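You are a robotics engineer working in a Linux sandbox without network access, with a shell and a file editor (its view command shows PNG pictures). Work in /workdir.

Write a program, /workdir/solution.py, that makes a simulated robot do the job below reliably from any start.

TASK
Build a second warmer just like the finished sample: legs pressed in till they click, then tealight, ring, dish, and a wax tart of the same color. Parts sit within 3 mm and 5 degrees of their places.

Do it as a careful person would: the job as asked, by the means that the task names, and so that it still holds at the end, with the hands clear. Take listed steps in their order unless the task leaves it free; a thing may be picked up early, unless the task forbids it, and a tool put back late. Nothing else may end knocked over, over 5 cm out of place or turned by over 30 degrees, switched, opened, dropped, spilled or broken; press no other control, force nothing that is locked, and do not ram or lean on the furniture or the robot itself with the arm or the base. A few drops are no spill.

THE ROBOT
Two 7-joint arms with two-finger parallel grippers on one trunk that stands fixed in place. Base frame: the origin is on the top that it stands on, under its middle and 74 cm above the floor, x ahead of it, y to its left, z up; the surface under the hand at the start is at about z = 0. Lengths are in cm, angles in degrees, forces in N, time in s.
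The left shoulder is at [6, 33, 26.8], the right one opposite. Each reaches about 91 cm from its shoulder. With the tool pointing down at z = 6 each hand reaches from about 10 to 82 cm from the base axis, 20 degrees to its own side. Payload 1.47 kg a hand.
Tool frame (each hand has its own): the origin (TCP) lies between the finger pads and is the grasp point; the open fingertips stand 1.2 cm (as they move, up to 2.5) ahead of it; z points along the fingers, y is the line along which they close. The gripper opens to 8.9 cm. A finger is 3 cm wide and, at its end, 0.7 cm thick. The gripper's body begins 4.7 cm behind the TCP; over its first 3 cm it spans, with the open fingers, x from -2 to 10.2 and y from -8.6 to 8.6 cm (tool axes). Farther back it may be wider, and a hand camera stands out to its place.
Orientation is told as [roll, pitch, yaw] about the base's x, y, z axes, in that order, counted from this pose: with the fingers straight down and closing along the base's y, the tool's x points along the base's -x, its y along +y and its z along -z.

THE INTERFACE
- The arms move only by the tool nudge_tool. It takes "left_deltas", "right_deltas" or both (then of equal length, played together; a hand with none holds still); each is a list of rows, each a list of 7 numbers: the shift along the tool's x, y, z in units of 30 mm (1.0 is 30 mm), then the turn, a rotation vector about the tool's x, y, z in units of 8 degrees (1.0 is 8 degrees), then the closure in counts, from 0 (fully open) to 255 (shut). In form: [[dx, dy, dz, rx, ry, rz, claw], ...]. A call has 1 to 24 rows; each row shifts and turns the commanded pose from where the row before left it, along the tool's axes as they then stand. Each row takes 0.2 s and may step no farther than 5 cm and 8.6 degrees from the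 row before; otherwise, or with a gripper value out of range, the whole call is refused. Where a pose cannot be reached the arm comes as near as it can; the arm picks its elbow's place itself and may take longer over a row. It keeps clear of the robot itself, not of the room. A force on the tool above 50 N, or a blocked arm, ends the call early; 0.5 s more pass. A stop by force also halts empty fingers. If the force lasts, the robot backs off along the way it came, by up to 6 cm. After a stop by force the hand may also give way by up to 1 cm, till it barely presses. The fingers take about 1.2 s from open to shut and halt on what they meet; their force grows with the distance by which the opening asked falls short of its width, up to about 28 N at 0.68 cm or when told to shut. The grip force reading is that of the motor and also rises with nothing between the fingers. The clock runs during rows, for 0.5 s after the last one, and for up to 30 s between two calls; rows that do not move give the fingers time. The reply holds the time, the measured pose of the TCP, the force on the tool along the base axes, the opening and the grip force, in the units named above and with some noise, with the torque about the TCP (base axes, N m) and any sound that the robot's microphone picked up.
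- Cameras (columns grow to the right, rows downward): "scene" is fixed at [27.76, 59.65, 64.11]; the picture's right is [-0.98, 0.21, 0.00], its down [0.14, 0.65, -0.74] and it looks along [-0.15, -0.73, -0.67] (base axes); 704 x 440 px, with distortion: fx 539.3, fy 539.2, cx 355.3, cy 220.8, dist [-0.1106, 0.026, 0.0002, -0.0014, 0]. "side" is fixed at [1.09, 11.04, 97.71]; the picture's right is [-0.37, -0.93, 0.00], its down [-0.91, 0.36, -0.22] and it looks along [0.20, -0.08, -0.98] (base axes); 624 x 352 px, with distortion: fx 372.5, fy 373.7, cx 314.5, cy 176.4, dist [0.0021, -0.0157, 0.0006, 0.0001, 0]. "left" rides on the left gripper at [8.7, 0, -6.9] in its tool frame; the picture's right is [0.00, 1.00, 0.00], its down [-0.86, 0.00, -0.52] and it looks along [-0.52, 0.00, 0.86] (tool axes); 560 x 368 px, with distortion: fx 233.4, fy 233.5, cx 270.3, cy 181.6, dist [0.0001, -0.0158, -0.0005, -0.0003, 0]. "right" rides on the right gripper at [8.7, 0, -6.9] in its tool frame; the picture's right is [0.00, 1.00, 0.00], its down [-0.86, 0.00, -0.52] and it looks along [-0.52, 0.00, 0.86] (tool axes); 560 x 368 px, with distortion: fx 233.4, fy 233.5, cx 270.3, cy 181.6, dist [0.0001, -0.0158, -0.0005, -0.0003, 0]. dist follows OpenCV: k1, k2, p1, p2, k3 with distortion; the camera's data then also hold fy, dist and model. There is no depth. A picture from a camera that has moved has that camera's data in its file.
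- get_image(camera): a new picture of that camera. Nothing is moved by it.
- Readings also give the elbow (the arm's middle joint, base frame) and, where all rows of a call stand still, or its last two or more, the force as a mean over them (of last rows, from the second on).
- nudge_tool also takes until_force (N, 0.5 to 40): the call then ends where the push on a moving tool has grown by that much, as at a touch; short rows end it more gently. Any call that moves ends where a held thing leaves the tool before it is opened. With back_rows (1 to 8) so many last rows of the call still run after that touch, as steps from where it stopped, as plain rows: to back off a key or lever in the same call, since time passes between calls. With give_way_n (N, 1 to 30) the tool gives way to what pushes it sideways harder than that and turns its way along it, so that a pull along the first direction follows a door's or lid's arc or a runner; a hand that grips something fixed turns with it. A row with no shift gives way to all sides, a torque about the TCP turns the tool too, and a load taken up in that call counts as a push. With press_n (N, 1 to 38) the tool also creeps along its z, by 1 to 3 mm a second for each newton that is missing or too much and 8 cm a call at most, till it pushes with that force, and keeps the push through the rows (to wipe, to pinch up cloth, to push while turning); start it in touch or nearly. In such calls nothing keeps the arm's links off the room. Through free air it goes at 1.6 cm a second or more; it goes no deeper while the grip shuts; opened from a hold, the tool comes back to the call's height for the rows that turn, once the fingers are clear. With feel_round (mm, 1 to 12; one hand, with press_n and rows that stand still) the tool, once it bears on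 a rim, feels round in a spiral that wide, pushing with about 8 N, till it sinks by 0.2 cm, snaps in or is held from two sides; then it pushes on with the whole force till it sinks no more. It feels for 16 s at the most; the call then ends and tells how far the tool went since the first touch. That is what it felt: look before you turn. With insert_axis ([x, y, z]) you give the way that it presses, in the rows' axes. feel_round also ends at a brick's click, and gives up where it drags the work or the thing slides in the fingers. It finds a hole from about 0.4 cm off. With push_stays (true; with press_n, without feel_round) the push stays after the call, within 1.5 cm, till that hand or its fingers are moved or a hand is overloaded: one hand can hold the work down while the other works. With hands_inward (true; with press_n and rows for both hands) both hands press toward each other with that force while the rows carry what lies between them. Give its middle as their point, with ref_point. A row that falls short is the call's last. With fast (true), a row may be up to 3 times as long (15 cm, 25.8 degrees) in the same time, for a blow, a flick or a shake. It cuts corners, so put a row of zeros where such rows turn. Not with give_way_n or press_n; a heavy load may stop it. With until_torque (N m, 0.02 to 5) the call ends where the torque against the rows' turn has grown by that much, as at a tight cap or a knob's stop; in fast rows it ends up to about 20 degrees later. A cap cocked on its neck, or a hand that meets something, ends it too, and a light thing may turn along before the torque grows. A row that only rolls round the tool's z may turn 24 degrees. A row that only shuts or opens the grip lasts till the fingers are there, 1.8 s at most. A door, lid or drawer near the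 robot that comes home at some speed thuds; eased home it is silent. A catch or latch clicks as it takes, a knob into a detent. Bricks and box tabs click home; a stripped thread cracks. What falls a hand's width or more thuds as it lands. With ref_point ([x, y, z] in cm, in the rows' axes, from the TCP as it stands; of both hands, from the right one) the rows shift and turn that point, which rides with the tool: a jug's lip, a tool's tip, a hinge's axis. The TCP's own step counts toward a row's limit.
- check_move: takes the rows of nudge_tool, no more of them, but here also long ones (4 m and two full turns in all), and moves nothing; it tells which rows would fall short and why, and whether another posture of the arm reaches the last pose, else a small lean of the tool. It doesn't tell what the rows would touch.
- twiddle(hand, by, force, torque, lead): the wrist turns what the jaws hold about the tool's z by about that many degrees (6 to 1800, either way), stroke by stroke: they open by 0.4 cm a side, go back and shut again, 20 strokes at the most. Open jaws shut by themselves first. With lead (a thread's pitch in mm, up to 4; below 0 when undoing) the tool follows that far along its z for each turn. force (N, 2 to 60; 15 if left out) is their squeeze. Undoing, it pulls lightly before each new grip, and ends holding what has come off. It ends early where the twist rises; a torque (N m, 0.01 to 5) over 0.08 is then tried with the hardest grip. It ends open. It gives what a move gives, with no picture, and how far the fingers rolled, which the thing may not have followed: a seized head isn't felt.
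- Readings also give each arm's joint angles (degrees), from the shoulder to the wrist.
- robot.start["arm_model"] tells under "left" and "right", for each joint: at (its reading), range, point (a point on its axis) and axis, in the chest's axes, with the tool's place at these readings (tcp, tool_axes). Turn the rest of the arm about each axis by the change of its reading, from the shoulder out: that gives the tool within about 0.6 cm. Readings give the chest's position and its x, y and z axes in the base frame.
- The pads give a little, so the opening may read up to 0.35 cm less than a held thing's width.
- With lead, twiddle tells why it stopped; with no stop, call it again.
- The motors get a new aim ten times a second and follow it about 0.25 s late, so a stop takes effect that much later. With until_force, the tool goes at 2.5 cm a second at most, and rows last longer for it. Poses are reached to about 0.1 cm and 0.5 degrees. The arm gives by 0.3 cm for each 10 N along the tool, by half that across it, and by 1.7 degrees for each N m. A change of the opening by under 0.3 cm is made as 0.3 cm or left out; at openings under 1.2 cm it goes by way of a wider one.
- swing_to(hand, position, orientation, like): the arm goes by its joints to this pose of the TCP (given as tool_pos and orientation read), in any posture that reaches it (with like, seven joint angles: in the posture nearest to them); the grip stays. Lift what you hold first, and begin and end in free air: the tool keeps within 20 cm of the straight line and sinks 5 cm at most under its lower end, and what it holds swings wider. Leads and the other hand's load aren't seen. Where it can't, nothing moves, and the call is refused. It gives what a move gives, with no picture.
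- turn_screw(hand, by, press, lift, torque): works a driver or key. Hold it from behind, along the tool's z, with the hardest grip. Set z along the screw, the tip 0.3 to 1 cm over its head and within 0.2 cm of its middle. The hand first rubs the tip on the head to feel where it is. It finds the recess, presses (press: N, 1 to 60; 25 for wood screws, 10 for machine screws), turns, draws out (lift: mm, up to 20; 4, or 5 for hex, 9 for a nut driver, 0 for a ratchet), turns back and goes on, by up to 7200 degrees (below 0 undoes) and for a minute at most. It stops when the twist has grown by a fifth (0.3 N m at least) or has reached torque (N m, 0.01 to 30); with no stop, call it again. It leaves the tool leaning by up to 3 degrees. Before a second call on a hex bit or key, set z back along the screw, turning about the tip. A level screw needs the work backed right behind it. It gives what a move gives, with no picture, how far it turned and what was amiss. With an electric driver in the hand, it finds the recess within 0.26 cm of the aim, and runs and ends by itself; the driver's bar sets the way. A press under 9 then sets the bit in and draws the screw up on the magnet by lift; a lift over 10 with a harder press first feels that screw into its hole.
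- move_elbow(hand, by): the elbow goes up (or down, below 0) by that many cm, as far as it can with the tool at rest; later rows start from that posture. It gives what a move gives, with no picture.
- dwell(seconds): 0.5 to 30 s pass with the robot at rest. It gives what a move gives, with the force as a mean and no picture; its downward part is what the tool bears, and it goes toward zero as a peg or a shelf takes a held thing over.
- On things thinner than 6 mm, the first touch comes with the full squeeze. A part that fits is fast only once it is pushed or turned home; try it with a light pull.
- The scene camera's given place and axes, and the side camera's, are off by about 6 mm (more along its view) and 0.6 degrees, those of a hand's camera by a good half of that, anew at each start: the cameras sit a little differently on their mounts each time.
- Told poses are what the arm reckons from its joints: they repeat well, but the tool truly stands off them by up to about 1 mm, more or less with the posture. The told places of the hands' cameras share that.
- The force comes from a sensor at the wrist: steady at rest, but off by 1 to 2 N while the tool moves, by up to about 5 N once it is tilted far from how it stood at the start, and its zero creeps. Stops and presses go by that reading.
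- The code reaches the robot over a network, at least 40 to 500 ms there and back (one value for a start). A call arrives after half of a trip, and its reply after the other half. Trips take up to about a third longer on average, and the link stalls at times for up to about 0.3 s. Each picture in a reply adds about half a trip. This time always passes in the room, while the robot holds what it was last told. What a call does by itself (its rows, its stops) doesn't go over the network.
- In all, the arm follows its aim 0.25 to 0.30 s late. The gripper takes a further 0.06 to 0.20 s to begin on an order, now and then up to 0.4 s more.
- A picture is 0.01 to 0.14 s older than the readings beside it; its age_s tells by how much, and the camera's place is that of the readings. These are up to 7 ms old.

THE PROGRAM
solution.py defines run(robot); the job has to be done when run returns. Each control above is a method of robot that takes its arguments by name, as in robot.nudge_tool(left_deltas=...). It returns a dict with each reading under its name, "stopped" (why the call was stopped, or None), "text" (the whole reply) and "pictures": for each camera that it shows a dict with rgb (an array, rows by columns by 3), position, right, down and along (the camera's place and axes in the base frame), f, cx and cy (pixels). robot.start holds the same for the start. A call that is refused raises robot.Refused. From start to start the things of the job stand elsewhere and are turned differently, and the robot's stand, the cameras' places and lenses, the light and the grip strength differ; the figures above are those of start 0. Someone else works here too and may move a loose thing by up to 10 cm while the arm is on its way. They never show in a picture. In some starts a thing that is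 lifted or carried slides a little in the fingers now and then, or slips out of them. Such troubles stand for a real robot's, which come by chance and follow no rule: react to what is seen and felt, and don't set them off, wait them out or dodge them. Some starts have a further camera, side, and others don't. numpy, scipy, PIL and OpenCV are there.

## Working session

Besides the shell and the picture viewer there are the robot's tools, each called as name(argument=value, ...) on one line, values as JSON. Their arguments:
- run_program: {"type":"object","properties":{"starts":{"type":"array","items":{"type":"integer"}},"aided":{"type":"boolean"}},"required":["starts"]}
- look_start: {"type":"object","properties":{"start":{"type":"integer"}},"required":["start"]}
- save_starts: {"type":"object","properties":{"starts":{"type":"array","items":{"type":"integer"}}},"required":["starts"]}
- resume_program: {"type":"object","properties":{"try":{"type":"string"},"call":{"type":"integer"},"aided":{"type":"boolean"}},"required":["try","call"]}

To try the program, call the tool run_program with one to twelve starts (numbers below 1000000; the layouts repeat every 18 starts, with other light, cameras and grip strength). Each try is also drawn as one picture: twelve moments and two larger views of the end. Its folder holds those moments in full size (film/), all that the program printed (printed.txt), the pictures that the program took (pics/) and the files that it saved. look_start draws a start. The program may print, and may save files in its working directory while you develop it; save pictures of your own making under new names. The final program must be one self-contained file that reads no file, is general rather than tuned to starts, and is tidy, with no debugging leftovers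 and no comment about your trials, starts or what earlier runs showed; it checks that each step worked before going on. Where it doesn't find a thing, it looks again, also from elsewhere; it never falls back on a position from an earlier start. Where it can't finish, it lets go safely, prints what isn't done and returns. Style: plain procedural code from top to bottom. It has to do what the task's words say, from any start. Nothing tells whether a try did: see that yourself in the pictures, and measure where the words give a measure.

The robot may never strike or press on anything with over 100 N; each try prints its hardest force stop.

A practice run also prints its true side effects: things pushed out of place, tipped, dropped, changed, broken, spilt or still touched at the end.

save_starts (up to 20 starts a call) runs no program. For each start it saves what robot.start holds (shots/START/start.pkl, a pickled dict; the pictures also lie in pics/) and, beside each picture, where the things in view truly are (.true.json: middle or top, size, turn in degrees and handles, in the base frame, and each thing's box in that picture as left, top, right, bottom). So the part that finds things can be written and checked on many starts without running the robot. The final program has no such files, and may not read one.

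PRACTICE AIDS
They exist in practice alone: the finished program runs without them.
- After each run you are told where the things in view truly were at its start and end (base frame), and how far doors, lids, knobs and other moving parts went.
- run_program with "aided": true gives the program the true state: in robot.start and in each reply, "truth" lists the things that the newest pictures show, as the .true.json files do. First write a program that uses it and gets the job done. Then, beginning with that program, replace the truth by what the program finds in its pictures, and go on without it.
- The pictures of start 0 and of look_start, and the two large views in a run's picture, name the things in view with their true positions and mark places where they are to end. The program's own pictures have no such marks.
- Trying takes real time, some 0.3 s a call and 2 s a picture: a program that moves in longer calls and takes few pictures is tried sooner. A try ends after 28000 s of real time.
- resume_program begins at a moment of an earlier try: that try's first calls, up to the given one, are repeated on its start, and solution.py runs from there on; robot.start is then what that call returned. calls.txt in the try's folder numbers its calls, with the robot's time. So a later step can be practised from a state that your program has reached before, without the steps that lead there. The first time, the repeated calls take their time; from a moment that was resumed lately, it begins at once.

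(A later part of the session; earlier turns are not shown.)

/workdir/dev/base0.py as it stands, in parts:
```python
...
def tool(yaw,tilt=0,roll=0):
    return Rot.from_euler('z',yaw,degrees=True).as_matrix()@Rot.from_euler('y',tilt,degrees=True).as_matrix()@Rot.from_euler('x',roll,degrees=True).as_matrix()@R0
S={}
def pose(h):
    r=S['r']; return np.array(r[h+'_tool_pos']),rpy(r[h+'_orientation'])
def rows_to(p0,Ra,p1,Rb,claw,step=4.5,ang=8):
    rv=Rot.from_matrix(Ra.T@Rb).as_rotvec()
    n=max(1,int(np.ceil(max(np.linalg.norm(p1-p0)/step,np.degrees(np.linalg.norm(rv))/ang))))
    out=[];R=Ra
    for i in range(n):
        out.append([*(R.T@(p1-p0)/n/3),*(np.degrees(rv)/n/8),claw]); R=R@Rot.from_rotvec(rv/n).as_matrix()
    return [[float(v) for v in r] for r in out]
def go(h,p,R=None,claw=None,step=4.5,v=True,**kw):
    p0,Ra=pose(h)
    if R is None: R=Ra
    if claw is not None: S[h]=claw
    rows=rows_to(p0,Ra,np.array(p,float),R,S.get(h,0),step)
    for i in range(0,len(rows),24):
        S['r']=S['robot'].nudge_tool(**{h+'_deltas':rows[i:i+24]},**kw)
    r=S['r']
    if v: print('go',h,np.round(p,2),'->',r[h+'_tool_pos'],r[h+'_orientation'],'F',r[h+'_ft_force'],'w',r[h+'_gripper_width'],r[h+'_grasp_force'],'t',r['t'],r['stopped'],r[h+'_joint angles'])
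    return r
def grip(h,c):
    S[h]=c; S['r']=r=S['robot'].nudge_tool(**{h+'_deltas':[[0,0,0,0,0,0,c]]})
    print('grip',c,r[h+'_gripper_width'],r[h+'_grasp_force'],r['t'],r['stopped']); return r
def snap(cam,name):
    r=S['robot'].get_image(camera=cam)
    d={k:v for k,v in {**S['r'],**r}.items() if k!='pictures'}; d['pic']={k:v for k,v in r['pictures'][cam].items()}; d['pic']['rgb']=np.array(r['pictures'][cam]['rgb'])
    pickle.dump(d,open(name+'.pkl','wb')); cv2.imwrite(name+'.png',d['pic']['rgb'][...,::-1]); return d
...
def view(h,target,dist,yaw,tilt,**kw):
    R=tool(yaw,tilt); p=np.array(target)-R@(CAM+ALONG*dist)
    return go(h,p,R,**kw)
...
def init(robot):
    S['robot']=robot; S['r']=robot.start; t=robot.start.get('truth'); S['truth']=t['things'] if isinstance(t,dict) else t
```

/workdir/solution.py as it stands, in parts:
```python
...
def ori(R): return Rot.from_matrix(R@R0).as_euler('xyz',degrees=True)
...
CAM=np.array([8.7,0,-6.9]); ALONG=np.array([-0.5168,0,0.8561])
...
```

```bash
cd /workdir; cat > dev/mont.py <<'E'
import cv2,numpy as np,sys
def mont(files,out,cols=2,scale=1.0):
    ims=[cv2.imread(f) if isinstance(f,str) else f for f in files]
    h=max(i.shape[0] for i in ims); w=max(i.shape[1] for i in ims)
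    ims=[cv2.copyMakeBorder(i,0,h-i.shape[0],0,w-i.shape[1],cv2.BORDER_CONSTANT) for i in ims]
    while len(ims)%cols: ims.append(ims[0]*0)
    m=np.vstack([np.hstack(ims[i:i+cols]) for i in range(0,len(ims),cols)])
    cv2.imwrite(out,cv2.resize(m,None,fx=scale,fy=scale,interpolation=cv2.INTER_CUBIC if scale>1 else cv2.INTER_AREA))
if __name__=='__main__': mont(sys.argv[4:],sys.argv[1],int(sys.argv[2]),float(sys.argv[3]))
E
cd runs/003_start0; python3 ../../dev/mont.py ../../pics/v.png 2 1.3 a_base.png a_base2.png a_ring.png a_sample.png a_sample2.png a_legs.png
```

```text
(no output)
```

View /workdir/pics/v.png

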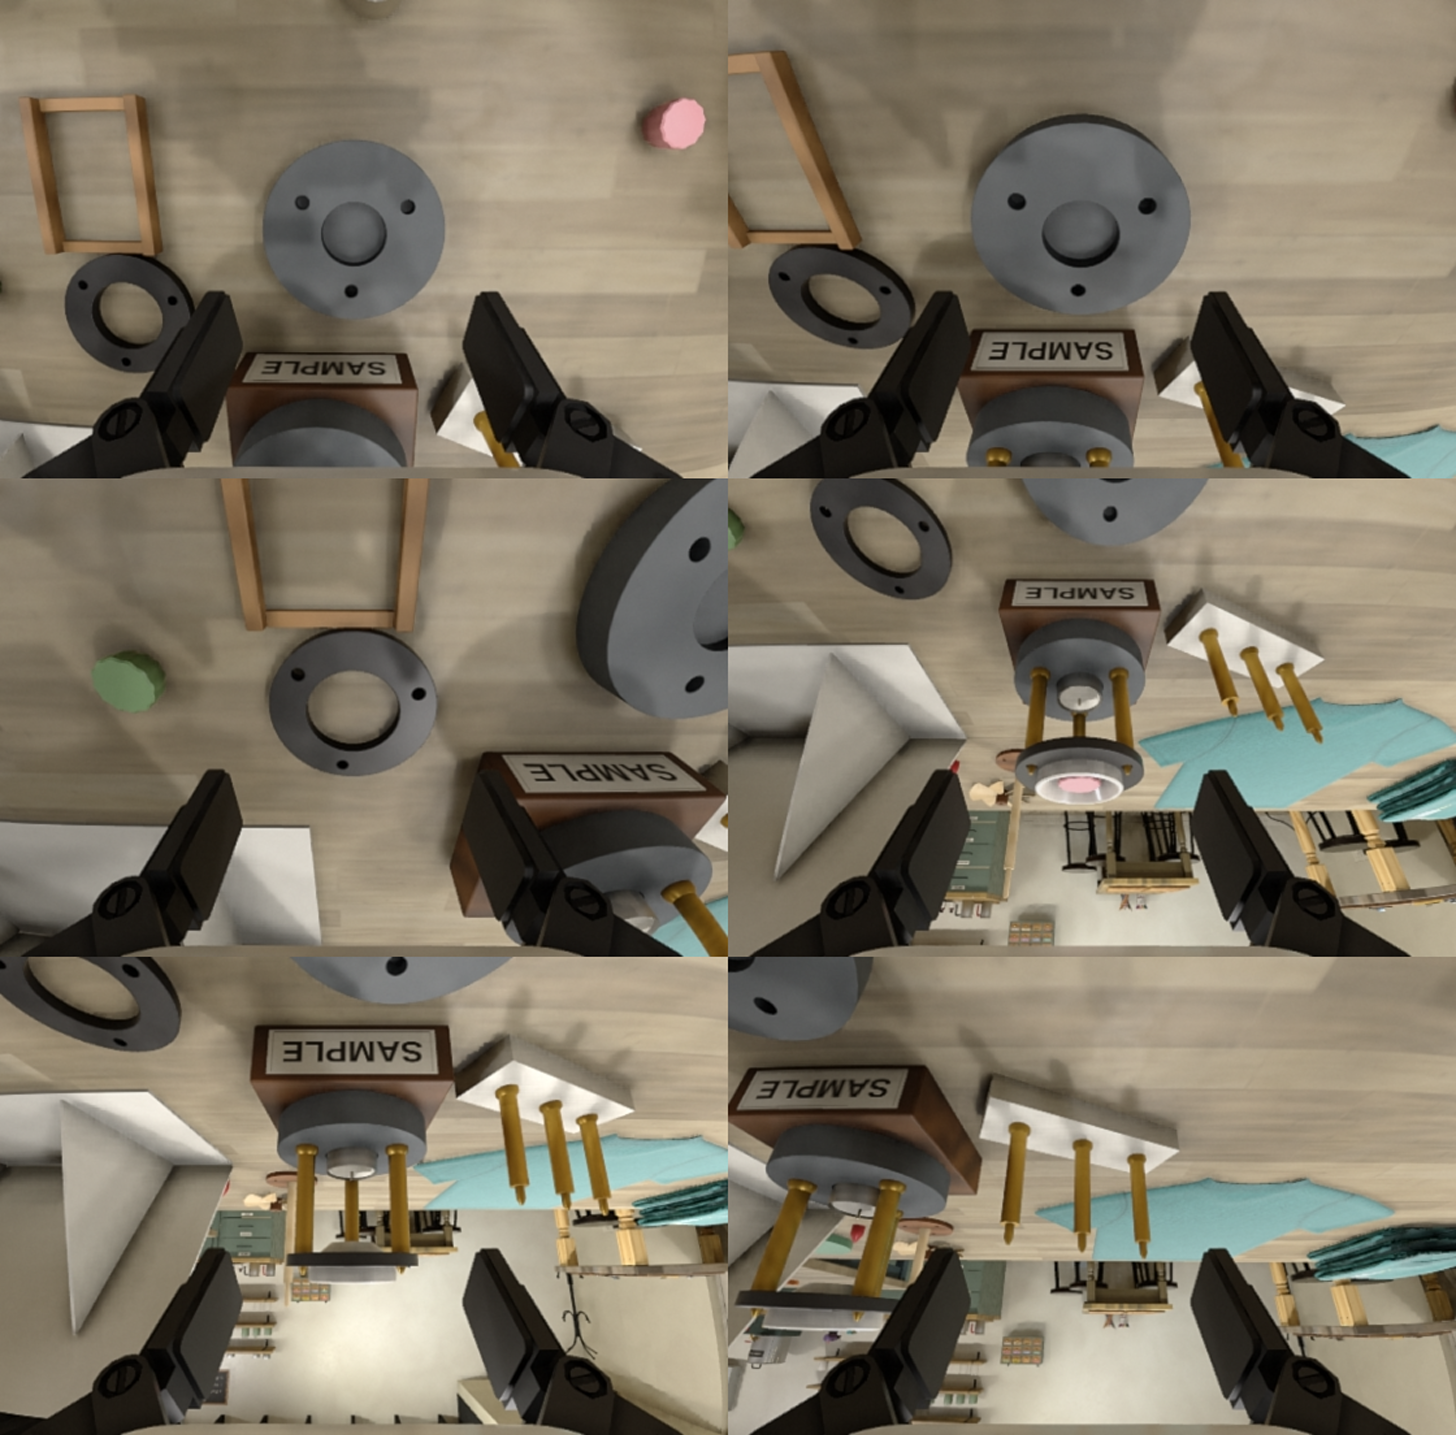

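```bash
cd /workdir/runs/003_start0; python3 - <<'E'
import cv2,numpy as np,sys
sys.path.insert(0,'/workdir/dev'); from mont import mont
def c(f,x0,y0,w,h,s,flip=True):
    i=cv2.imread(f)[y0:y0+h,x0:x0+w]
    if flip: i=i[::-1,::-1]
    i=(255*(i/255.)**0.7).astype(np.uint8)
    return cv2.resize(i,None,fx=s,fy=s,interpolation=cv2.INTER_CUBIC)
mont([c('a_sample2.png',200,100,150,160,4.5),c('a_legs.png',190,85,160,160,4.5),c('a_sample.png',200,110,150,150,4.5),c('a_base.png',195,100,150,150,4.5)],'/workdir/pics/v.png')
E
```

```text
(no output)
```

View /workdir/pics/v.png

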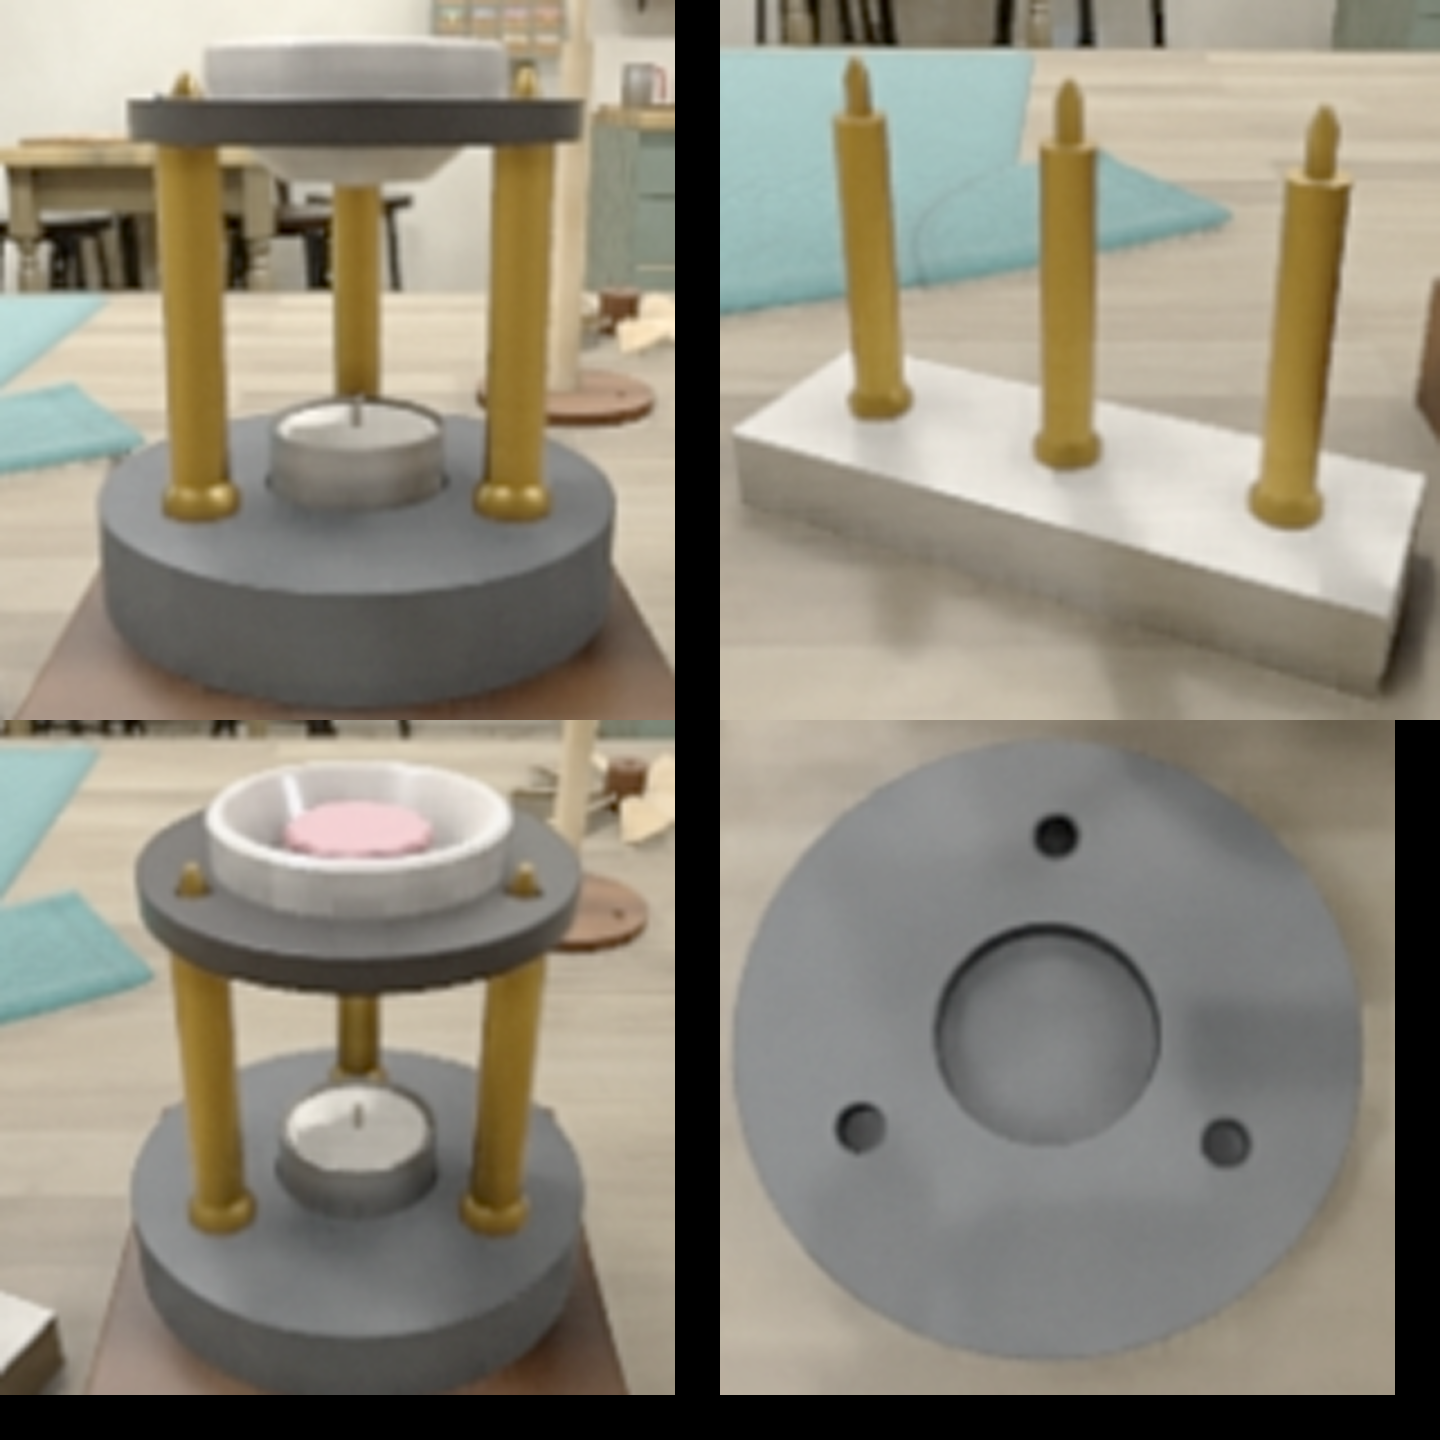

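```bash
cd /workdir; cat dev/base0.py > solution.py; cat >> solution.py <<'E'
def chk(h,poses):
    p,R=pose(h); rows=[]
    for q,Q in poses:
        rows+=rows_to(p,R,np.array(q,float),Q,0,1000,1000); p,R=np.array(q,float),Q
    t0=time.time()
    r=S['robot'].check_move(**{h+'_deltas':rows}); print({k:v for k,v in r.items() if k!='truth'},time.time()-t0)
def run(robot):
    init(robot)
    go('left',[30,50,35],tool(0))
    h='right'
    chk(h,[([25,-5,30],tool(0))])
    chk(h,[([20,-37,30],tool(0)),([20,-37,4],tool(0))])
    chk(h,[([25,-37,30],tool(90)),([20,-37,30],tool(180)),([20,-37,4],tool(180))])
    chk(h,[([25,-5,30],tool(-90)),([25,-5,30],tool(-150))])
    chk(h,[([25,-5,30],tool(90)),([25,-5,30],tool(180)),([6.5,-6.3,30],tool(180)),([6.5,-6.3,3],tool(180))])
    chk(h,[([25,-5,30],tool(90)),([25,-5,30],tool(180)),([10.3,1,30],tool(180)),([10.3,1,3],tool(180))])
    chk(h,[([60,40,30],tool(0))])
    for i in range(4): go(h,[25,-5,30],tool(0))
    grip(h,0); print(S['r']['right_tool_pos'],S['r']['right_orientation'])
    for i in range(3): go(h,[25.03,-5,30],tool(0))
    for i in range(3): go(h,[25.13,-5,30],tool(0))
    grip(h,140)
    go(h,[38.1,9.3,24],tool(0))
    go(h,[38.1,9.3,15],tool(0)); snap(h,'b_pre')
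    go(h,[38.1,9.3,9],tool(0));go(h,[38.1,9.3,9],tool(0)); snap(h,'b_at')
    grip(h,255); snap(h,'b_held')
    go(h,[38.1,9.3,11],tool(0),step=0.5)
    go(h,[38.1,9.3,22],tool(0)); snap(h,'b_held2')
    go(h,[30,9.3,22],tool(0))
    go(h,[28.4,-0.23,12],tool(0)); d=snap(h,'b_over'); print([t for t in d['truth'] if 'leg' in t['name']])
    go('left',[30,35,25],tool(90))
    view('left',[28.4,-0.23,6],24,-80,-25); snap('left','b_side')
    snap('scene','b_scene')
    go(h,[28.4,-0.23,10.5],tool(0));go(h,[28.4,-0.23,10.5],tool(0)); snap('left','b_side2'); snap(h,'b_over2')
    r=go(h,[28.4,-0.23,9],tool(0),step=0.2,until_force=4); print(r['text'][-300:]); snap('left','b_side3')
    r=robot.nudge_tool(right_deltas=[[0,0,0,0,0,0,255]]*5,press_n=30,feel_round=4); print(r['text']); S['r']=r
    d=snap('left','b_side4'); print([t for t in d['truth'] if 'leg' in t['name'] or 'base' in t['name']])
    grip(h,170)
    go(h,[28.4,-0.23,20],tool(0))
    d=snap('left','b_side5')
E
```

```text
(no output)
```

run_program(starts=[0], aided=true)

```text
start 0: the program ran to its end; ended at 56 s after 49 calls; force stops 0; side effects: none; picture: runs/004_start0/film.png
truly, at the start (base frame, cm): warmer base middle [24.7, -0.1, 1.2], turned -92.0 degrees; tall tealight middle [10.3, 1.0, 1.1], turned -114.0 degrees; warmer ring middle [31.0, -15.9, 0.4], turned 140.0 degrees; warmer dish middle [19.8, -37.2, 1.3], turned -32.0 degrees; pink wax tart middle [18.0, 19.6, 0.9], turned -168.0 degrees; brass leg middle [42.2, 18.3, 5.9], turned -115.0 degrees; brass leg middle [40.2, 13.8, 5.9], turned -115.0 degrees; brass leg middle [38.1, 9.3, 5.9], turned -115.0 degrees; sample warmer middle [40.0, -2.0, 7.7], turned -90.0 degrees; leg block middle [40.2,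 13.8, 1.0], turned -115.0 degrees; ring rest middle [21.5, -17.0, 0.5], turned -90.0 degrees; green wax tart middle [29.0, -27.0, 0.9], turned -90.0 degrees; carousel turntable middle [68.0, -12.0, 10.3], turned 90.0 degrees; leaflet middle [50.6, -40.0, 13.3], turned 90.0 degrees
truly, at the end (base frame, cm): warmer base middle [24.7, -0.1, 1.2], turned -93.0 degrees; tall tealight middle [10.3, 1.0, 1.1], turned -114.0 degrees; warmer ring middle [31.0, -15.9, 0.4], turned 140.0 degrees; warmer dish middle [19.8, -37.2, 1.3], turned -32.0 degrees; pink wax tart middle [18.0, 19.6, 0.9], turned -168.0 degrees; brass leg middle [42.2, 18.4, 5.9], turned -115.0 degrees; brass leg middle [40.2, 13.8, 5.9], turned -115.0 degrees; brass leg middle [28.3, -0.3, 6.3], turned -109.0 degrees; sample warmer middle [40.0, -2.0, 7.7], turned -90.0 degrees; leg block middle [40.2, 13.8, 1.0], turned -115.0 degrees; ring rest middle [21.5, -17.0, 0.5], turned -90.0 degrees; green wax tart middle [29.0, -27.0, 0.9], turned -90.0 degrees; carousel turntable middle [68.0, -12.0, 10.3], turned 90.0 degrees
4.6]
go right [28.4  -0.23  9.  ] -> [28.49, -0.17, 10.03] [0.2, 0.0, -0.1] F [0.0, 0.2, 0.2] w 1.21 28.1 t 45.7 stopped in row 5 (right hand): the force on the tool changed by as much as was asked; the commanded pose now lies on the row's line, as far along as the tool got [45.3, -1.7, 10.3, 142.3, 0.7, 39.2, -124.9]
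bout the tool's z of: [300.0, -50.0]
chest position: [-0.02, -0.01, 26.82]
chest axes: [[1.0, 0.0, 0.0], [0.0, 1.0, 0.0], [0.0, 0.0, 1.0]]
stopped in row 5 (right hand): the force on the tool changed by as much as was asked; the commanded pose now lies on the row's line, as far along as the tool got
t: 52.4
left_tool_pos: [26.87, 8.71, 16.78]
left_orientation: [-0.1, -25.2, -80.1]
left_ft_force: [-0.1, -0.1, -0.2]
left_mean force: [0.04, -0.19, -0.15]
left_wrist_torque: [0.0, 0.0, 0.01]
left_gripper_width: 8.87
left_grasp_force: 0.1
left_joint angles: [97.5, -72.9, -62.4, 164.8, -61.1, 55.2, -175.5]
left_elbow: [14.2, 59.41, 37.8]
right_tool_pos: [28.71, -0.3, 9.2]
right_orientation: [0.1, 0.1, 0.1]
right_ft_force: [-1.4, -0.6, 1.7]
right_mean force: [-1.06, -0.71, 7.52]
right_wrist_torque: [-0.06, 0.03, 0.01]
right_gripper_width: 1.16
right_grasp_force: 28.3
right_joint angles: [44.8, -0.4, 10.4, 142.6, 0.4, 37.8, -125.2]
right_elbow: [8.81, -28.79, 56.1]
right joints allow a turn about the tool's z of: [300.0, -50.0]
the right tool went since the first touch: [0.23, -0.14, -0.85]
chest position: [-0.02, -0.01, 26.82]
chest axes: [[1.0, 0.0, 0.0], [0.0, 1.0, 0.0], [0.0, 0.0, 1.0]]
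heard: snap
stopped in row 5 (right hand): it sank and bears again, or is held from two sides; the commanded pose is now the measured one
[{'name': 'warmer base', 'centre': [24.8, -0.1, 1.4], 'size': [11.0, 11.0, 2.4], 'yaw': -92.0, 'tilt': 3, 'foot_top_z': [-0.2, 2.9]}, {'name': 'brass leg', 'centre': [42.2, 18.4, 5.9], 'size': [1.6, 1.6, 9.2], 'yaw': -115.0, 'tilt': 0, 'foot_top_z': [1.3, 10.5]}, {'name': 'brass leg', 'centre': [40.2, 13.8, 5.9], 'size': [1.6, 1.6, 9.2], 'yaw': -115.0, 'tilt': 0, 'foot_top_z': [1.3, 10.5]}, {'name': 'brass leg', 'centre': [28.7, -0.3, 6.2], 'size': [1.6, 1.6, 9.2], 'yaw': -109.0, 'tilt': 3, 'foot_top_z': [1.6, 10.9]}, {'name': 'leg block', 'centre': [40.2, 13.8, 1.0], 'size': [15.0, 5.0, 2.0], 'yaw': -115.0, 'tilt': 0, 'foot_top_z': [0.0, 2.0]}]
grip 170 2.96 0.0 54.0 None
go right [28.4  -0.23 20.  ] -> [28.35, -0.23, 20.03] [0.2, -0.1, 0.1] F [0.1, 0.4, -0.2] w 2.96 0.1 t 55.2 None [44.8, -12.5, 10.4, 134.8, 2.7, 57.3, -126.6]
```

```bash
cd /workdir/runs/004_start0; cut -c1-520 printed.txt | head -34 | sed 's/ None \[.*//' ; python3 ../../dev/mont.py ../../pics/v.png 3 1.0 b_pre.png b_at.png b_held.png b_held2.png b_over2.png b_side2.png b_side3.png b_side4.png b_side5.png
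```

```text
go left [30 50 35] -> [30.0, 49.99, 35.08] [0.0, 0.0, 0.0] F [-0.1, -0.2, -0.2] w 8.87 0.1 t 3.0
{'stopped': None, 'text': 'every row is in reach', 'every row is in reach': '', 'pictures': {}} 0.186906099319458
{'stopped': None, 'text': "right hand would fall short: row 2 (row 2: the arm would meet the robot's body; short by 21.0 cm and 0.0 degrees; no clear posture reaches the last pose from here; it does with the tool turned by [0.0, 30.0, 0.0] degrees about the base axes)", 'right hand would fall short': "row 2 (row 2: the arm would meet the robot's body; short by 21.0 cm and 0.0 degrees; no clear posture reaches the last pose from here; it does with the tool turned by [0.0, 30.0, 0.0] degrees about the base axes)", 'p
{'stopped': None, 'text': "right hand would fall short: row 2, 3 (row 2: the arm would meet the robot's body; short by 3.7 cm and 67.0 degrees; another posture of the arm reaches the last pose)", 'right hand would fall short': "row 2, 3 (row 2: the arm would meet the robot's body; short by 3.7 cm and 67.0 degrees; another posture of the arm reaches the last pose)", 'pictures': {}} 0.6414365768432617
{'stopped': None, 'text': 'every row is in reach', 'every row is in reach': '', 'pictures': {}} 0.20697689056396484
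{'stopped': None, 'text': 'right hand would fall short: row 2, 3, 4 (row 2: joint 1, 7 at its end (1 is at the shoulder); short by 0.2 cm and 59.0 degrees; no clear posture reaches the last pose from here)', 'right hand would fall short': 'row 2, 3, 4 (row 2: joint 1, 7 at its end (1 is at the shoulder); short by 0.2 cm and 59.0 degrees; no clear posture reaches the last pose from here)', 'pictures': {}} 0.5710904598236084
{'stopped': None, 'text': 'right hand would fall short: row 2, 3, 4 (row 2: joint 1, 7 at its end (1 is at the shoulder); short by 0.2 cm and 59.0 degrees; another posture of the arm reaches the last pose)', 'right hand would fall short': 'row 2, 3, 4 (row 2: joint 1, 7 at its end (1 is at the shoulder); short by 0.2 cm and 59.0 degrees; another posture of the arm reaches the last pose)', 'pictures': {}} 0.5711839199066162
{'stopped': None, 'text': 'right hand would fall short: row 1 (row 1: the arm is stretched; short by 26.3 cm and 0.0 degrees; no clear posture reaches the last pose from here)', 'right hand would fall short': 'row 1 (row 1: the arm is stretched; short by 26.3 cm and 0.0 degrees; no clear posture reaches the last pose from here)', 'pictures': {}} 0.44403934478759766
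go right [25 -5 30] -> [24.94, -5.01, 30.03] [0.0, -0.2, -0.1] F [-0.2, 0.3, -0.2] w 8.87 0.0 t 5.8
go right [25 -5 30] -> [25.01, -5.02, 30.03] [0.1, 0.0, -0.1] F [0.0, 0.0, -0.3] w 8.87 0.0 t 6.7
go right [25 -5 30] -> [25.0, -5.03, 29.92] [0.1, 0.0, -0.1] F [0.1, 0.1, -0.1] w 8.87 0.1 t 7.6
go right [25 -5 30] -> [25.05, -4.93, 30.01] [0.0, 0.0, 0.4] F [-0.1, 0.0, -0.5] w 8.87 0.0 t 8.5
grip 0 8.87 0.1 9.4 None
[25.05, -4.94, 30.02] [0.1, 0.0, 0.4]
go right [25.03 -5.   30.  ] -> [24.99, -5.01, 30.02] [-0.4, 0.1, -0.1] F [0.0, 0.0, 0.0] w 8.87 0.1 t 10.3
go right [25.03 -5.   30.  ] -> [24.98, -5.02, 30.04] [0.1, 0.0, -0.1] F [0.0, 0.1, -0.1] w 8.87 0.1 t 11.2
go right [25.03 -5.   30.  ] -> [25.14, -4.97, 29.99] [0.0, 0.0, -0.1] F [0.0, 0.1, 0.0] w 8.87 0.0 t 12.1
go right [25.13 -5.   30.  ] -> [25.08, -5.04, 29.97] [0.1, 0.0, 0.3] F [-0.1, -0.4, -0.6] w 8.87 0.2 t 12.9
go right [25.13 -5.   30.  ] -> [25.1, -4.96, 29.96] [0.0, 0.0, -0.1] F [0.0, -0.1, -0.2] w 8.87 0.0 t 13.8
go right [25.13 -5.   30.  ] -> [25.21, -4.98, 30.06] [0.1, 0.0, -0.1] F [-0.3, -0.3, -0.1] w 8.87 0.1 t 14.8
grip 140 4.05 0.2 16.5 None
go right [38.1  9.3 24. ] -> [38.03, 9.21, 24.01] [0.1, 0.0, -0.1] F [0.0, 0.2, 0.0] w 4.05 0.0 t 19.0
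go right [38.1  9.3 15. ] -> [38.06, 9.31, 14.99] [-0.1, 0.1, 0.4] F [0.0, 0.0, 0.2] w 4.05 0.1 t 20.3
go right [38.1  9.3  9. ] -> [38.15, 9.25, 9.01] [-0.1, 0.1, -0.1] F [0.0, 0.2, -0.1] w 4.05 0.1 t 21.8
go right [38.1  9.3  9. ] -> [38.06, 9.38, 8.93] [-0.1, 0.1, -0.1] F [0.1, 0.3, 0.0] w 4.05 0.2 t 23.5
grip 255 1.21 27.7 25.4 None
go right [38.1  9.3 11. ] -> [38.12, 9.35, 11.0] [0.0, 0.1, -0.1] F [0.2, 0.2, -1.1] w 1.21 28.1 t 27.4
go right [38.1  9.3 22. ] -> [38.02, 9.2, 22.09] [0.2, -0.2, -0.1] F [0.1, -0.1, -0.4] w 1.21 27.8 t 28.8
go right [30.   9.3 22. ] -> [30.02, 9.31, 21.87] [-0.2, 0.0, 0.3] F [0.7, -0.1, -0.8] w 1.21 27.3 t 30.3
go right [28.4  -0.23 12.  ] -> [28.45, -0.28, 12.05] [0.3, 0.0, -0.2] F [0.0, -0.4, -1.0] w 1.21 27.9 t 31.8
[{'name': 'brass leg', 'centre': [42.2, 18.4, 5.9], 'size': [1.6, 1.6, 9.2], 'yaw': -115.0, 'tilt': 0, 'foot_top_z': [1.3, 10.5]}, {'name': 'brass leg', 'centre': [40.2, 13.8, 5.9], 'size': [1.6, 1.6, 9.2], 'yaw': -115.0, 'tilt': 0, 'foot_top_z': [1.3, 10.5]}, {'name': 'brass leg', 'centre': [28.4, -0.3, 9.0], 'size': [1.6, 1.6, 9.2], 'yaw': -114.0, 'tilt': 0, 'foot_top_z': [4.4, 13.6]}, {'name': 'leg block', 'centre': [40.2, 13.8, 1.0], 'size': [15.0, 5.0, 2.0], 'yaw': -115.0, 'tilt': 0, 'foot_top_z': [0.0, 2.0]}]
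go left [30 35 25] -> [29.92, 35.03, 25.01] [0.0, -0.2, 90.0] F [0.0, -0.2, -0.1] w 8.87 0.0 t 35.9
go left [26.82  8.75 16.8 ] -> [26.9, 8.67, 16.79] [-0.1, -25.2, -80.2] F [0.2, -0.2, -0.1] w 8.87 0.0 t 41.2
go right [28.4  -0.23 10.5 ] -> [28.35, -0.23, 10.47] [-0.2, 0.0, -0.1] F [0.0, 0.4, -0.8] w 1.21 27.7 t 42.6
```

View /workdir/pics/v.png

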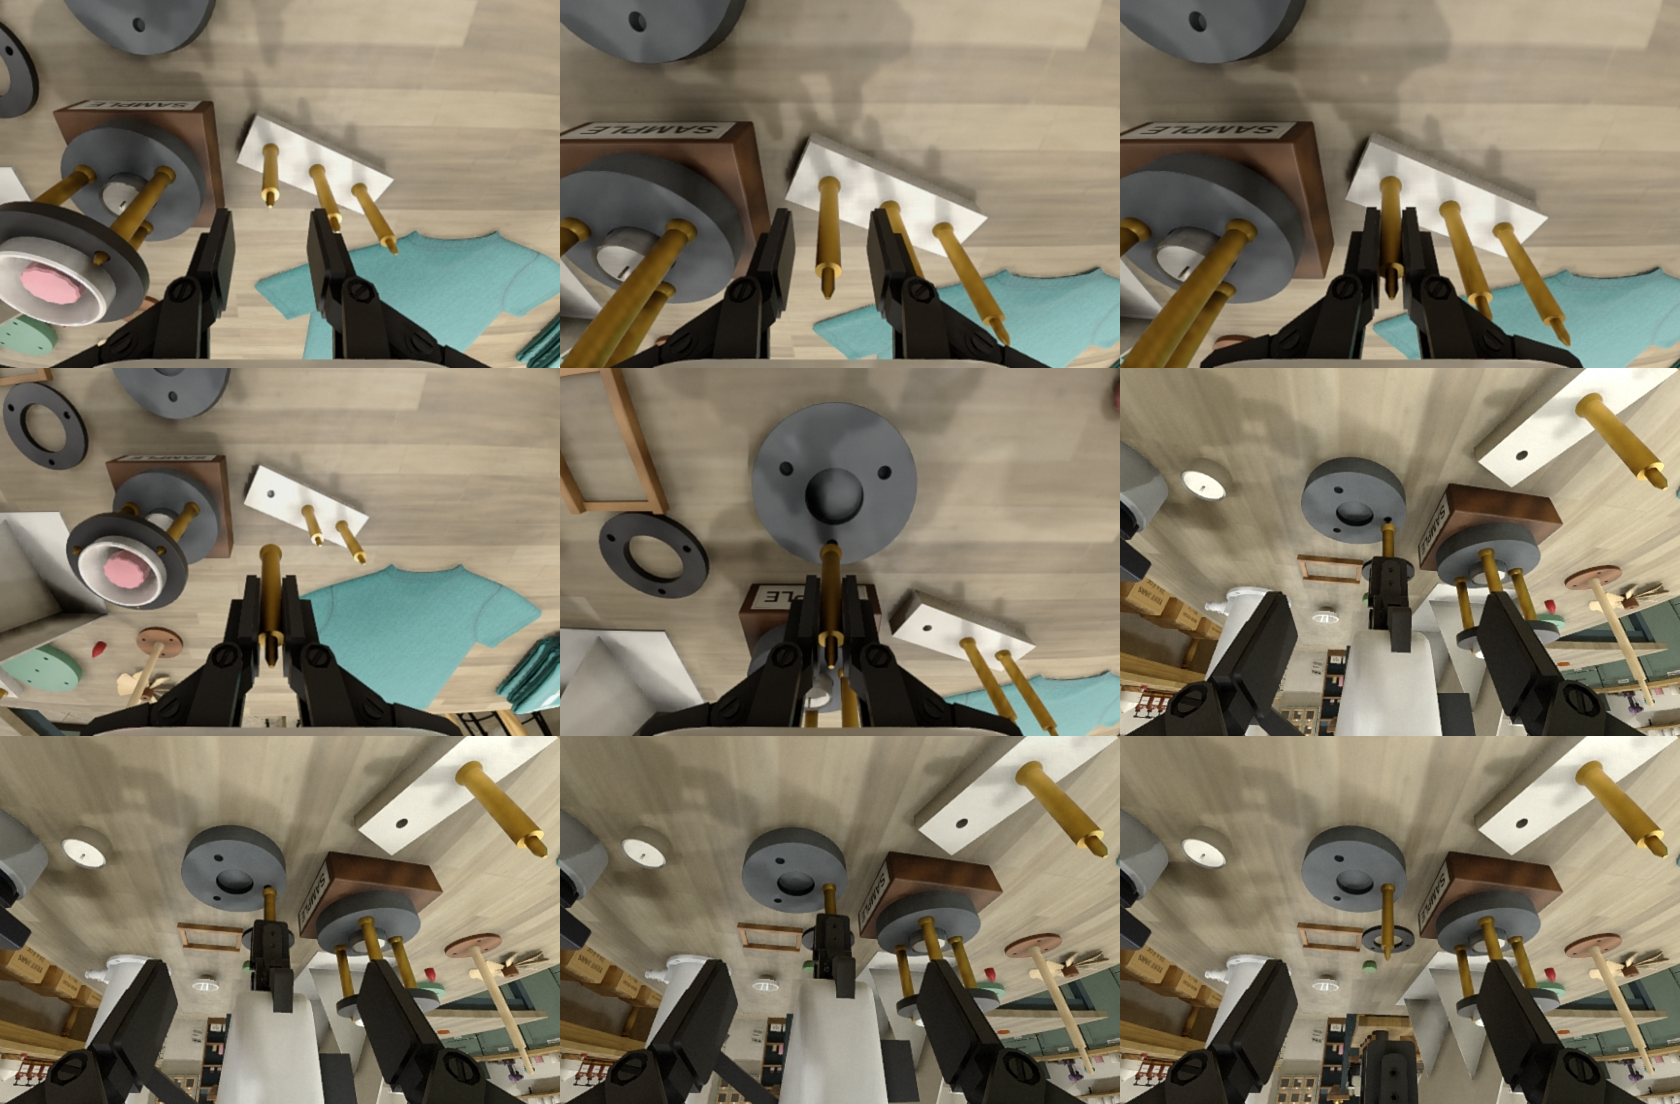

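```bash
cd /workdir; cat > dev/cam.py <<'E'
import numpy as np, cv2, pickle, sys
sys.path.insert(0,'/workdir/dev')
from mont import mont
def load(f): return pickle.load(open(f,'rb'))
def axes(c): return np.array([c['right'],c['down'],c['along']],float)
def proj(c,P):
    q=(np.asarray(P,float)-c['position'])@axes(c).T
    x,y=q[...,0]/q[...,2],q[...,1]/q[...,2]; k1,k2,p1,p2,k3=c['dist']; r=x*x+y*y; g=1+r*(k1+r*(k2+r*k3))
    return np.stack([c['f']*(x*g+2*p1*x*y+p2*(r+2*x*x))+c['cx'],c['fy']*(y*g+p1*(r+2*y*y)+2*p2*x*y)+c['cy']],-1)
def back(c,uv,z=None):
    K=np.array([[c['f'],0,c['cx']],[0,c['fy'],c['cy']],[0,0,1]])
    n=cv2.undistortPoints(np.array(uv,float).reshape(-1,1,2),K,np.array(c['dist'],float)).reshape(-1,2)
    d=np.c_[n,np.ones(len(n))]@axes(c)
    if z is None: return d
    return c['position']+d*((z-c['position'][2])/d[:,2])[:,None]
def plane(c,o,u,v,half,n=700):
    t=np.linspace(-half,half,n); P=np.array(o)+t[None,:,None]*np.array(u)+t[:,None,None]*np.array(v)
    uv=proj(c,P).astype(np.float32); im=cv2.remap(c['rgb'][...,::-1].copy(),uv[...,0],uv[...,1],cv2.INTER_CUBIC)
    im=(255*(im/255.)**0.7).astype(np.uint8)
    for k in range(-int(half),int(half)+1):
        p=int(round((k+half)/(2*half)*(n-1))); o2=im.copy()
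        cv2.line(o2,(p,0),(p,n),(255,0,0),1); cv2.line(o2,(0,p),(n,p),(255,0,0),1); im=cv2.addWeighted(im,0.65,o2,0.35,0)
        cv2.putText(im,str(k),(p+2,12),0,0.4,(0,0,255)); cv2.putText(im,str(k),(2,p-2),0,0.4,(0,0,255))
    return im
E
python3 - <<'E'
import sys; sys.path.insert(0,'/workdir/dev')
from cam import *
a=load('runs/003_start0/a_base.pkl')['pic']; b=load('runs/003_start0/a_ring.pkl')['pic']; s=load('runs/003_start0/a_sample2.pkl')['pic']; g=load('runs/004_start0/b_side2.pkl')['pic']
mont([plane(a,[24.7,-0.1,2.4],[1,0,0],[0,-1,0],6),plane(b,[31,-15.9,.8],[1,0,0],[0,-1,0],6),plane(s,[40,-2,10],[0,-1,0],[0,0,-1],7),plane(g,[28.35,-0.23,10.47],[-1,0,0],[0,0,-1],11)],'pics/v.png')
E
```

```text
(no output)
```

View /workdir/pics/v.png

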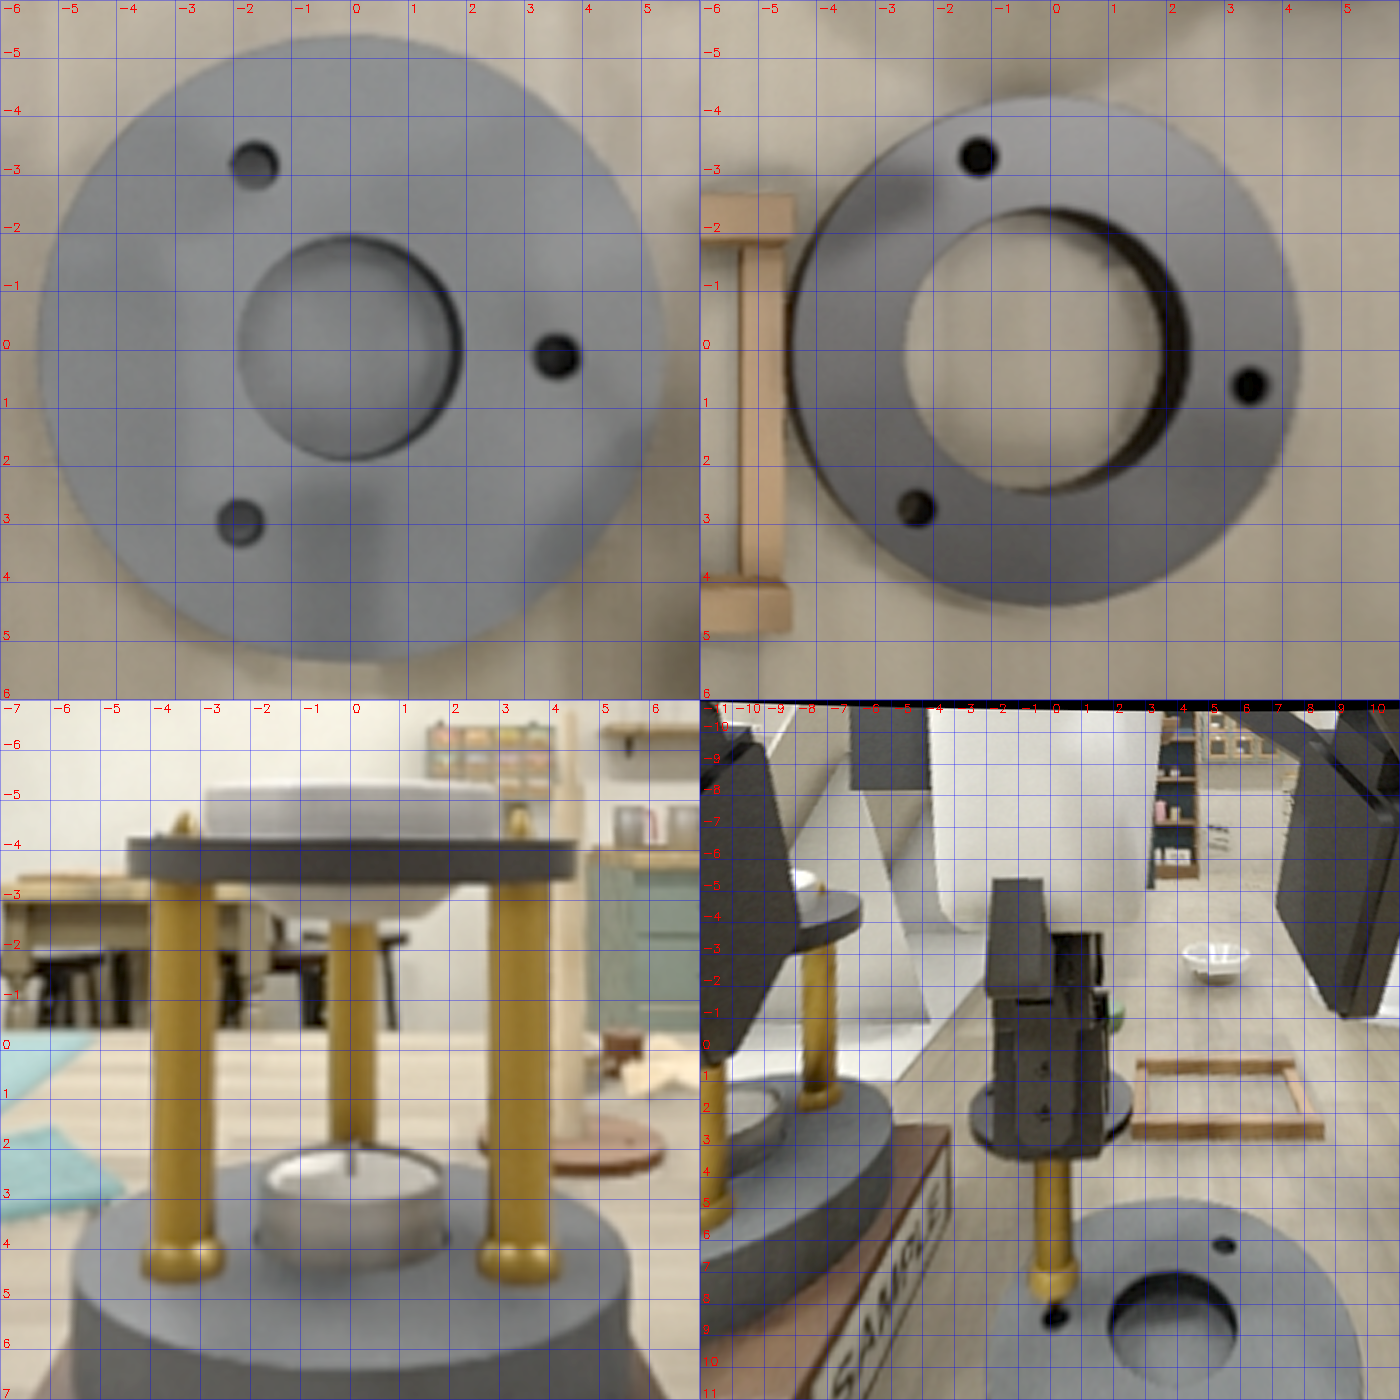

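```bash
cd /workdir; python3 - <<'E'
s=open('dev/base0.py').read()
s=s.replace("""    p0,Ra=pose(h)
    if R is None: R=Ra""","""    p0,Ra=pose(h)
    c=S.get('cmd'+h)
    if c is not None and np.linalg.norm(c[0]-p0)<0.25: p0,Ra=c
    if R is None: R=Ra""")
s=s.replace("""    r=S['r']
    if v: print('go',h,np.round(p,2),'->',r[h+'_tool_pos'],r[h+'_orientation'],'F',r[h+'_ft_force'],'w',r[h+'_gripper_width'],r[h+'_grasp_force'],'t',r['t'],r['stopped'],r[h+'_joint angles'])""","""    r=S['r']; S['cmd'+h]=None if r['stopped'] or kw else (np.array(p,float),R)
    if v: print('go',h,np.round(p,2),'->',r[h+'_tool_pos'],r[h+'_orientation'],'F',r[h+'_ft_force'],'w',r[h+'_gripper_width'],(r['stopped'] or '')[:60],r.get('heard',''),r[h+'_joint angles'] if v==2 else '')""")
s+='''
def press(h,n=5,**kw):
    r=S['r']=S['robot'].nudge_tool(**{h+'_deltas':[[0,0,0,0,0,0,S[h]]]*n},**kw); S['cmd'+h]=None
    print('press',kw,r[h+'_tool_pos'],r[h+'_orientation'],'F',r[h+'_ft_force'],r.get(h+'_mean force'),'w',r[h+'_gripper_width'],r['t'],(r['stopped'] or '')[:90],r.get('heard',''),[l for l in r['text'].split('\\n') if 'went' in l]); return r
def cnt(w): return int(round(np.interp(w,[0,0.8,1.89,3.67,5.41,7.21,8.87],[252,230,200,150,100,50,0])))
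def tr(d,*names): print('  truth',[(t['name'],t['centre'],t['yaw'],t['tilt']) for t in d['truth'] if any(n in t['name'] for n in names) and 'size' in t])
def pol(r,a): return r*np.array([np.cos(np.radians(a)),np.sin(np.radians(a))])
'''
open('dev/base0.py','w').write(s)
E
cat dev/base0.py > solution.py; cat >> solution.py <<'E'
def run(robot):
    init(robot)
    h='right'; B=np.array([24.7,-0.1]); A=-2.3
    go('left',[25,50,35],tool(40),v=2)
    for k,L in enumerate([(38.1,9.3),(40.2,13.8),(42.25,18.35)]):
        H=B+pol(3.6,A+120*k)
        go(h,[*L,24],tool(0),claw=cnt(3),v=0); go(h,[*L,9],v=0); grip(h,255); go(h,[*L,24],v=0)
        go(h,[H[0],H[1]+6,24],v=0); go(h,[*H,20],v=0); go(h,[*H,10.6])
        go(h,[*H,9.0],step=0.15,until_force=3)
        if S['r'][h+'_tool_pos'][2]>9.8: press(h,press_n=8,feel_round=2)
        press(h,press_n=15); press(h,press_n=30)
        grip(h,cnt(2.5)); go(h,[*H,20],v=0)
    d=snap(h,'c_legs'); tr(d,'base','leg')
    print(S['r'][h+'_joint angles'])
    go(h,[25,-5,24],tool(-100),v=2)
    go(h,[22,-3,24],tool(-182.3),claw=cnt(5.5),v=2)
    Tl=np.array([10.3,1.0])
    for yaw in (-182.3,-122.3,-152.3,-212,-92):
        R=tool(yaw); q=np.r_[Tl,3.2]+R[:,0]*0.9
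        p,Ra=pose(h); rows=rows_to(p,Ra,q+[0,0,20],R,S[h],1000,1000)+rows_to(q+[0,0,20],R,q,R,S[h],1000,1000)
        print(yaw,robot.check_move(right_deltas=rows)['text'])
    go(h,[28,10,20],tool(-90),claw=cnt(3.8),v=2)
    view('left',[28,10,24],30,90,0,v=2); 
    snap('scene','c_scene')
E
```

```text
(no output)
```

```bash
cd /workdir; python3 - <<'E'
s=open('solution.py').read()
i=s.index("    go(h,[28,10,20],tool(-90)")
s=s[:i]+'''    go(h,[25,-5,24],tool(-90),claw=cnt(3.8),v=2)
    go(h,[25,0,24],tool(0),v=2)
    R=tool(-90,-55); p=np.array([25,0,29])-R@(CAM+ALONG*36)
    print(p)
    r=S['r']=robot.swing_to(hand='left',position=list(p),orientation=list(ori(R))); print(r['text'])
    snap('left','c_side')
    go(h,[25,0,24],tool(-90),v=2)
    snap('left','c_side2')
    snap('scene','c_scene')
'''
open('solution.py','w').write(s)
E
```

```text
(no output)
```

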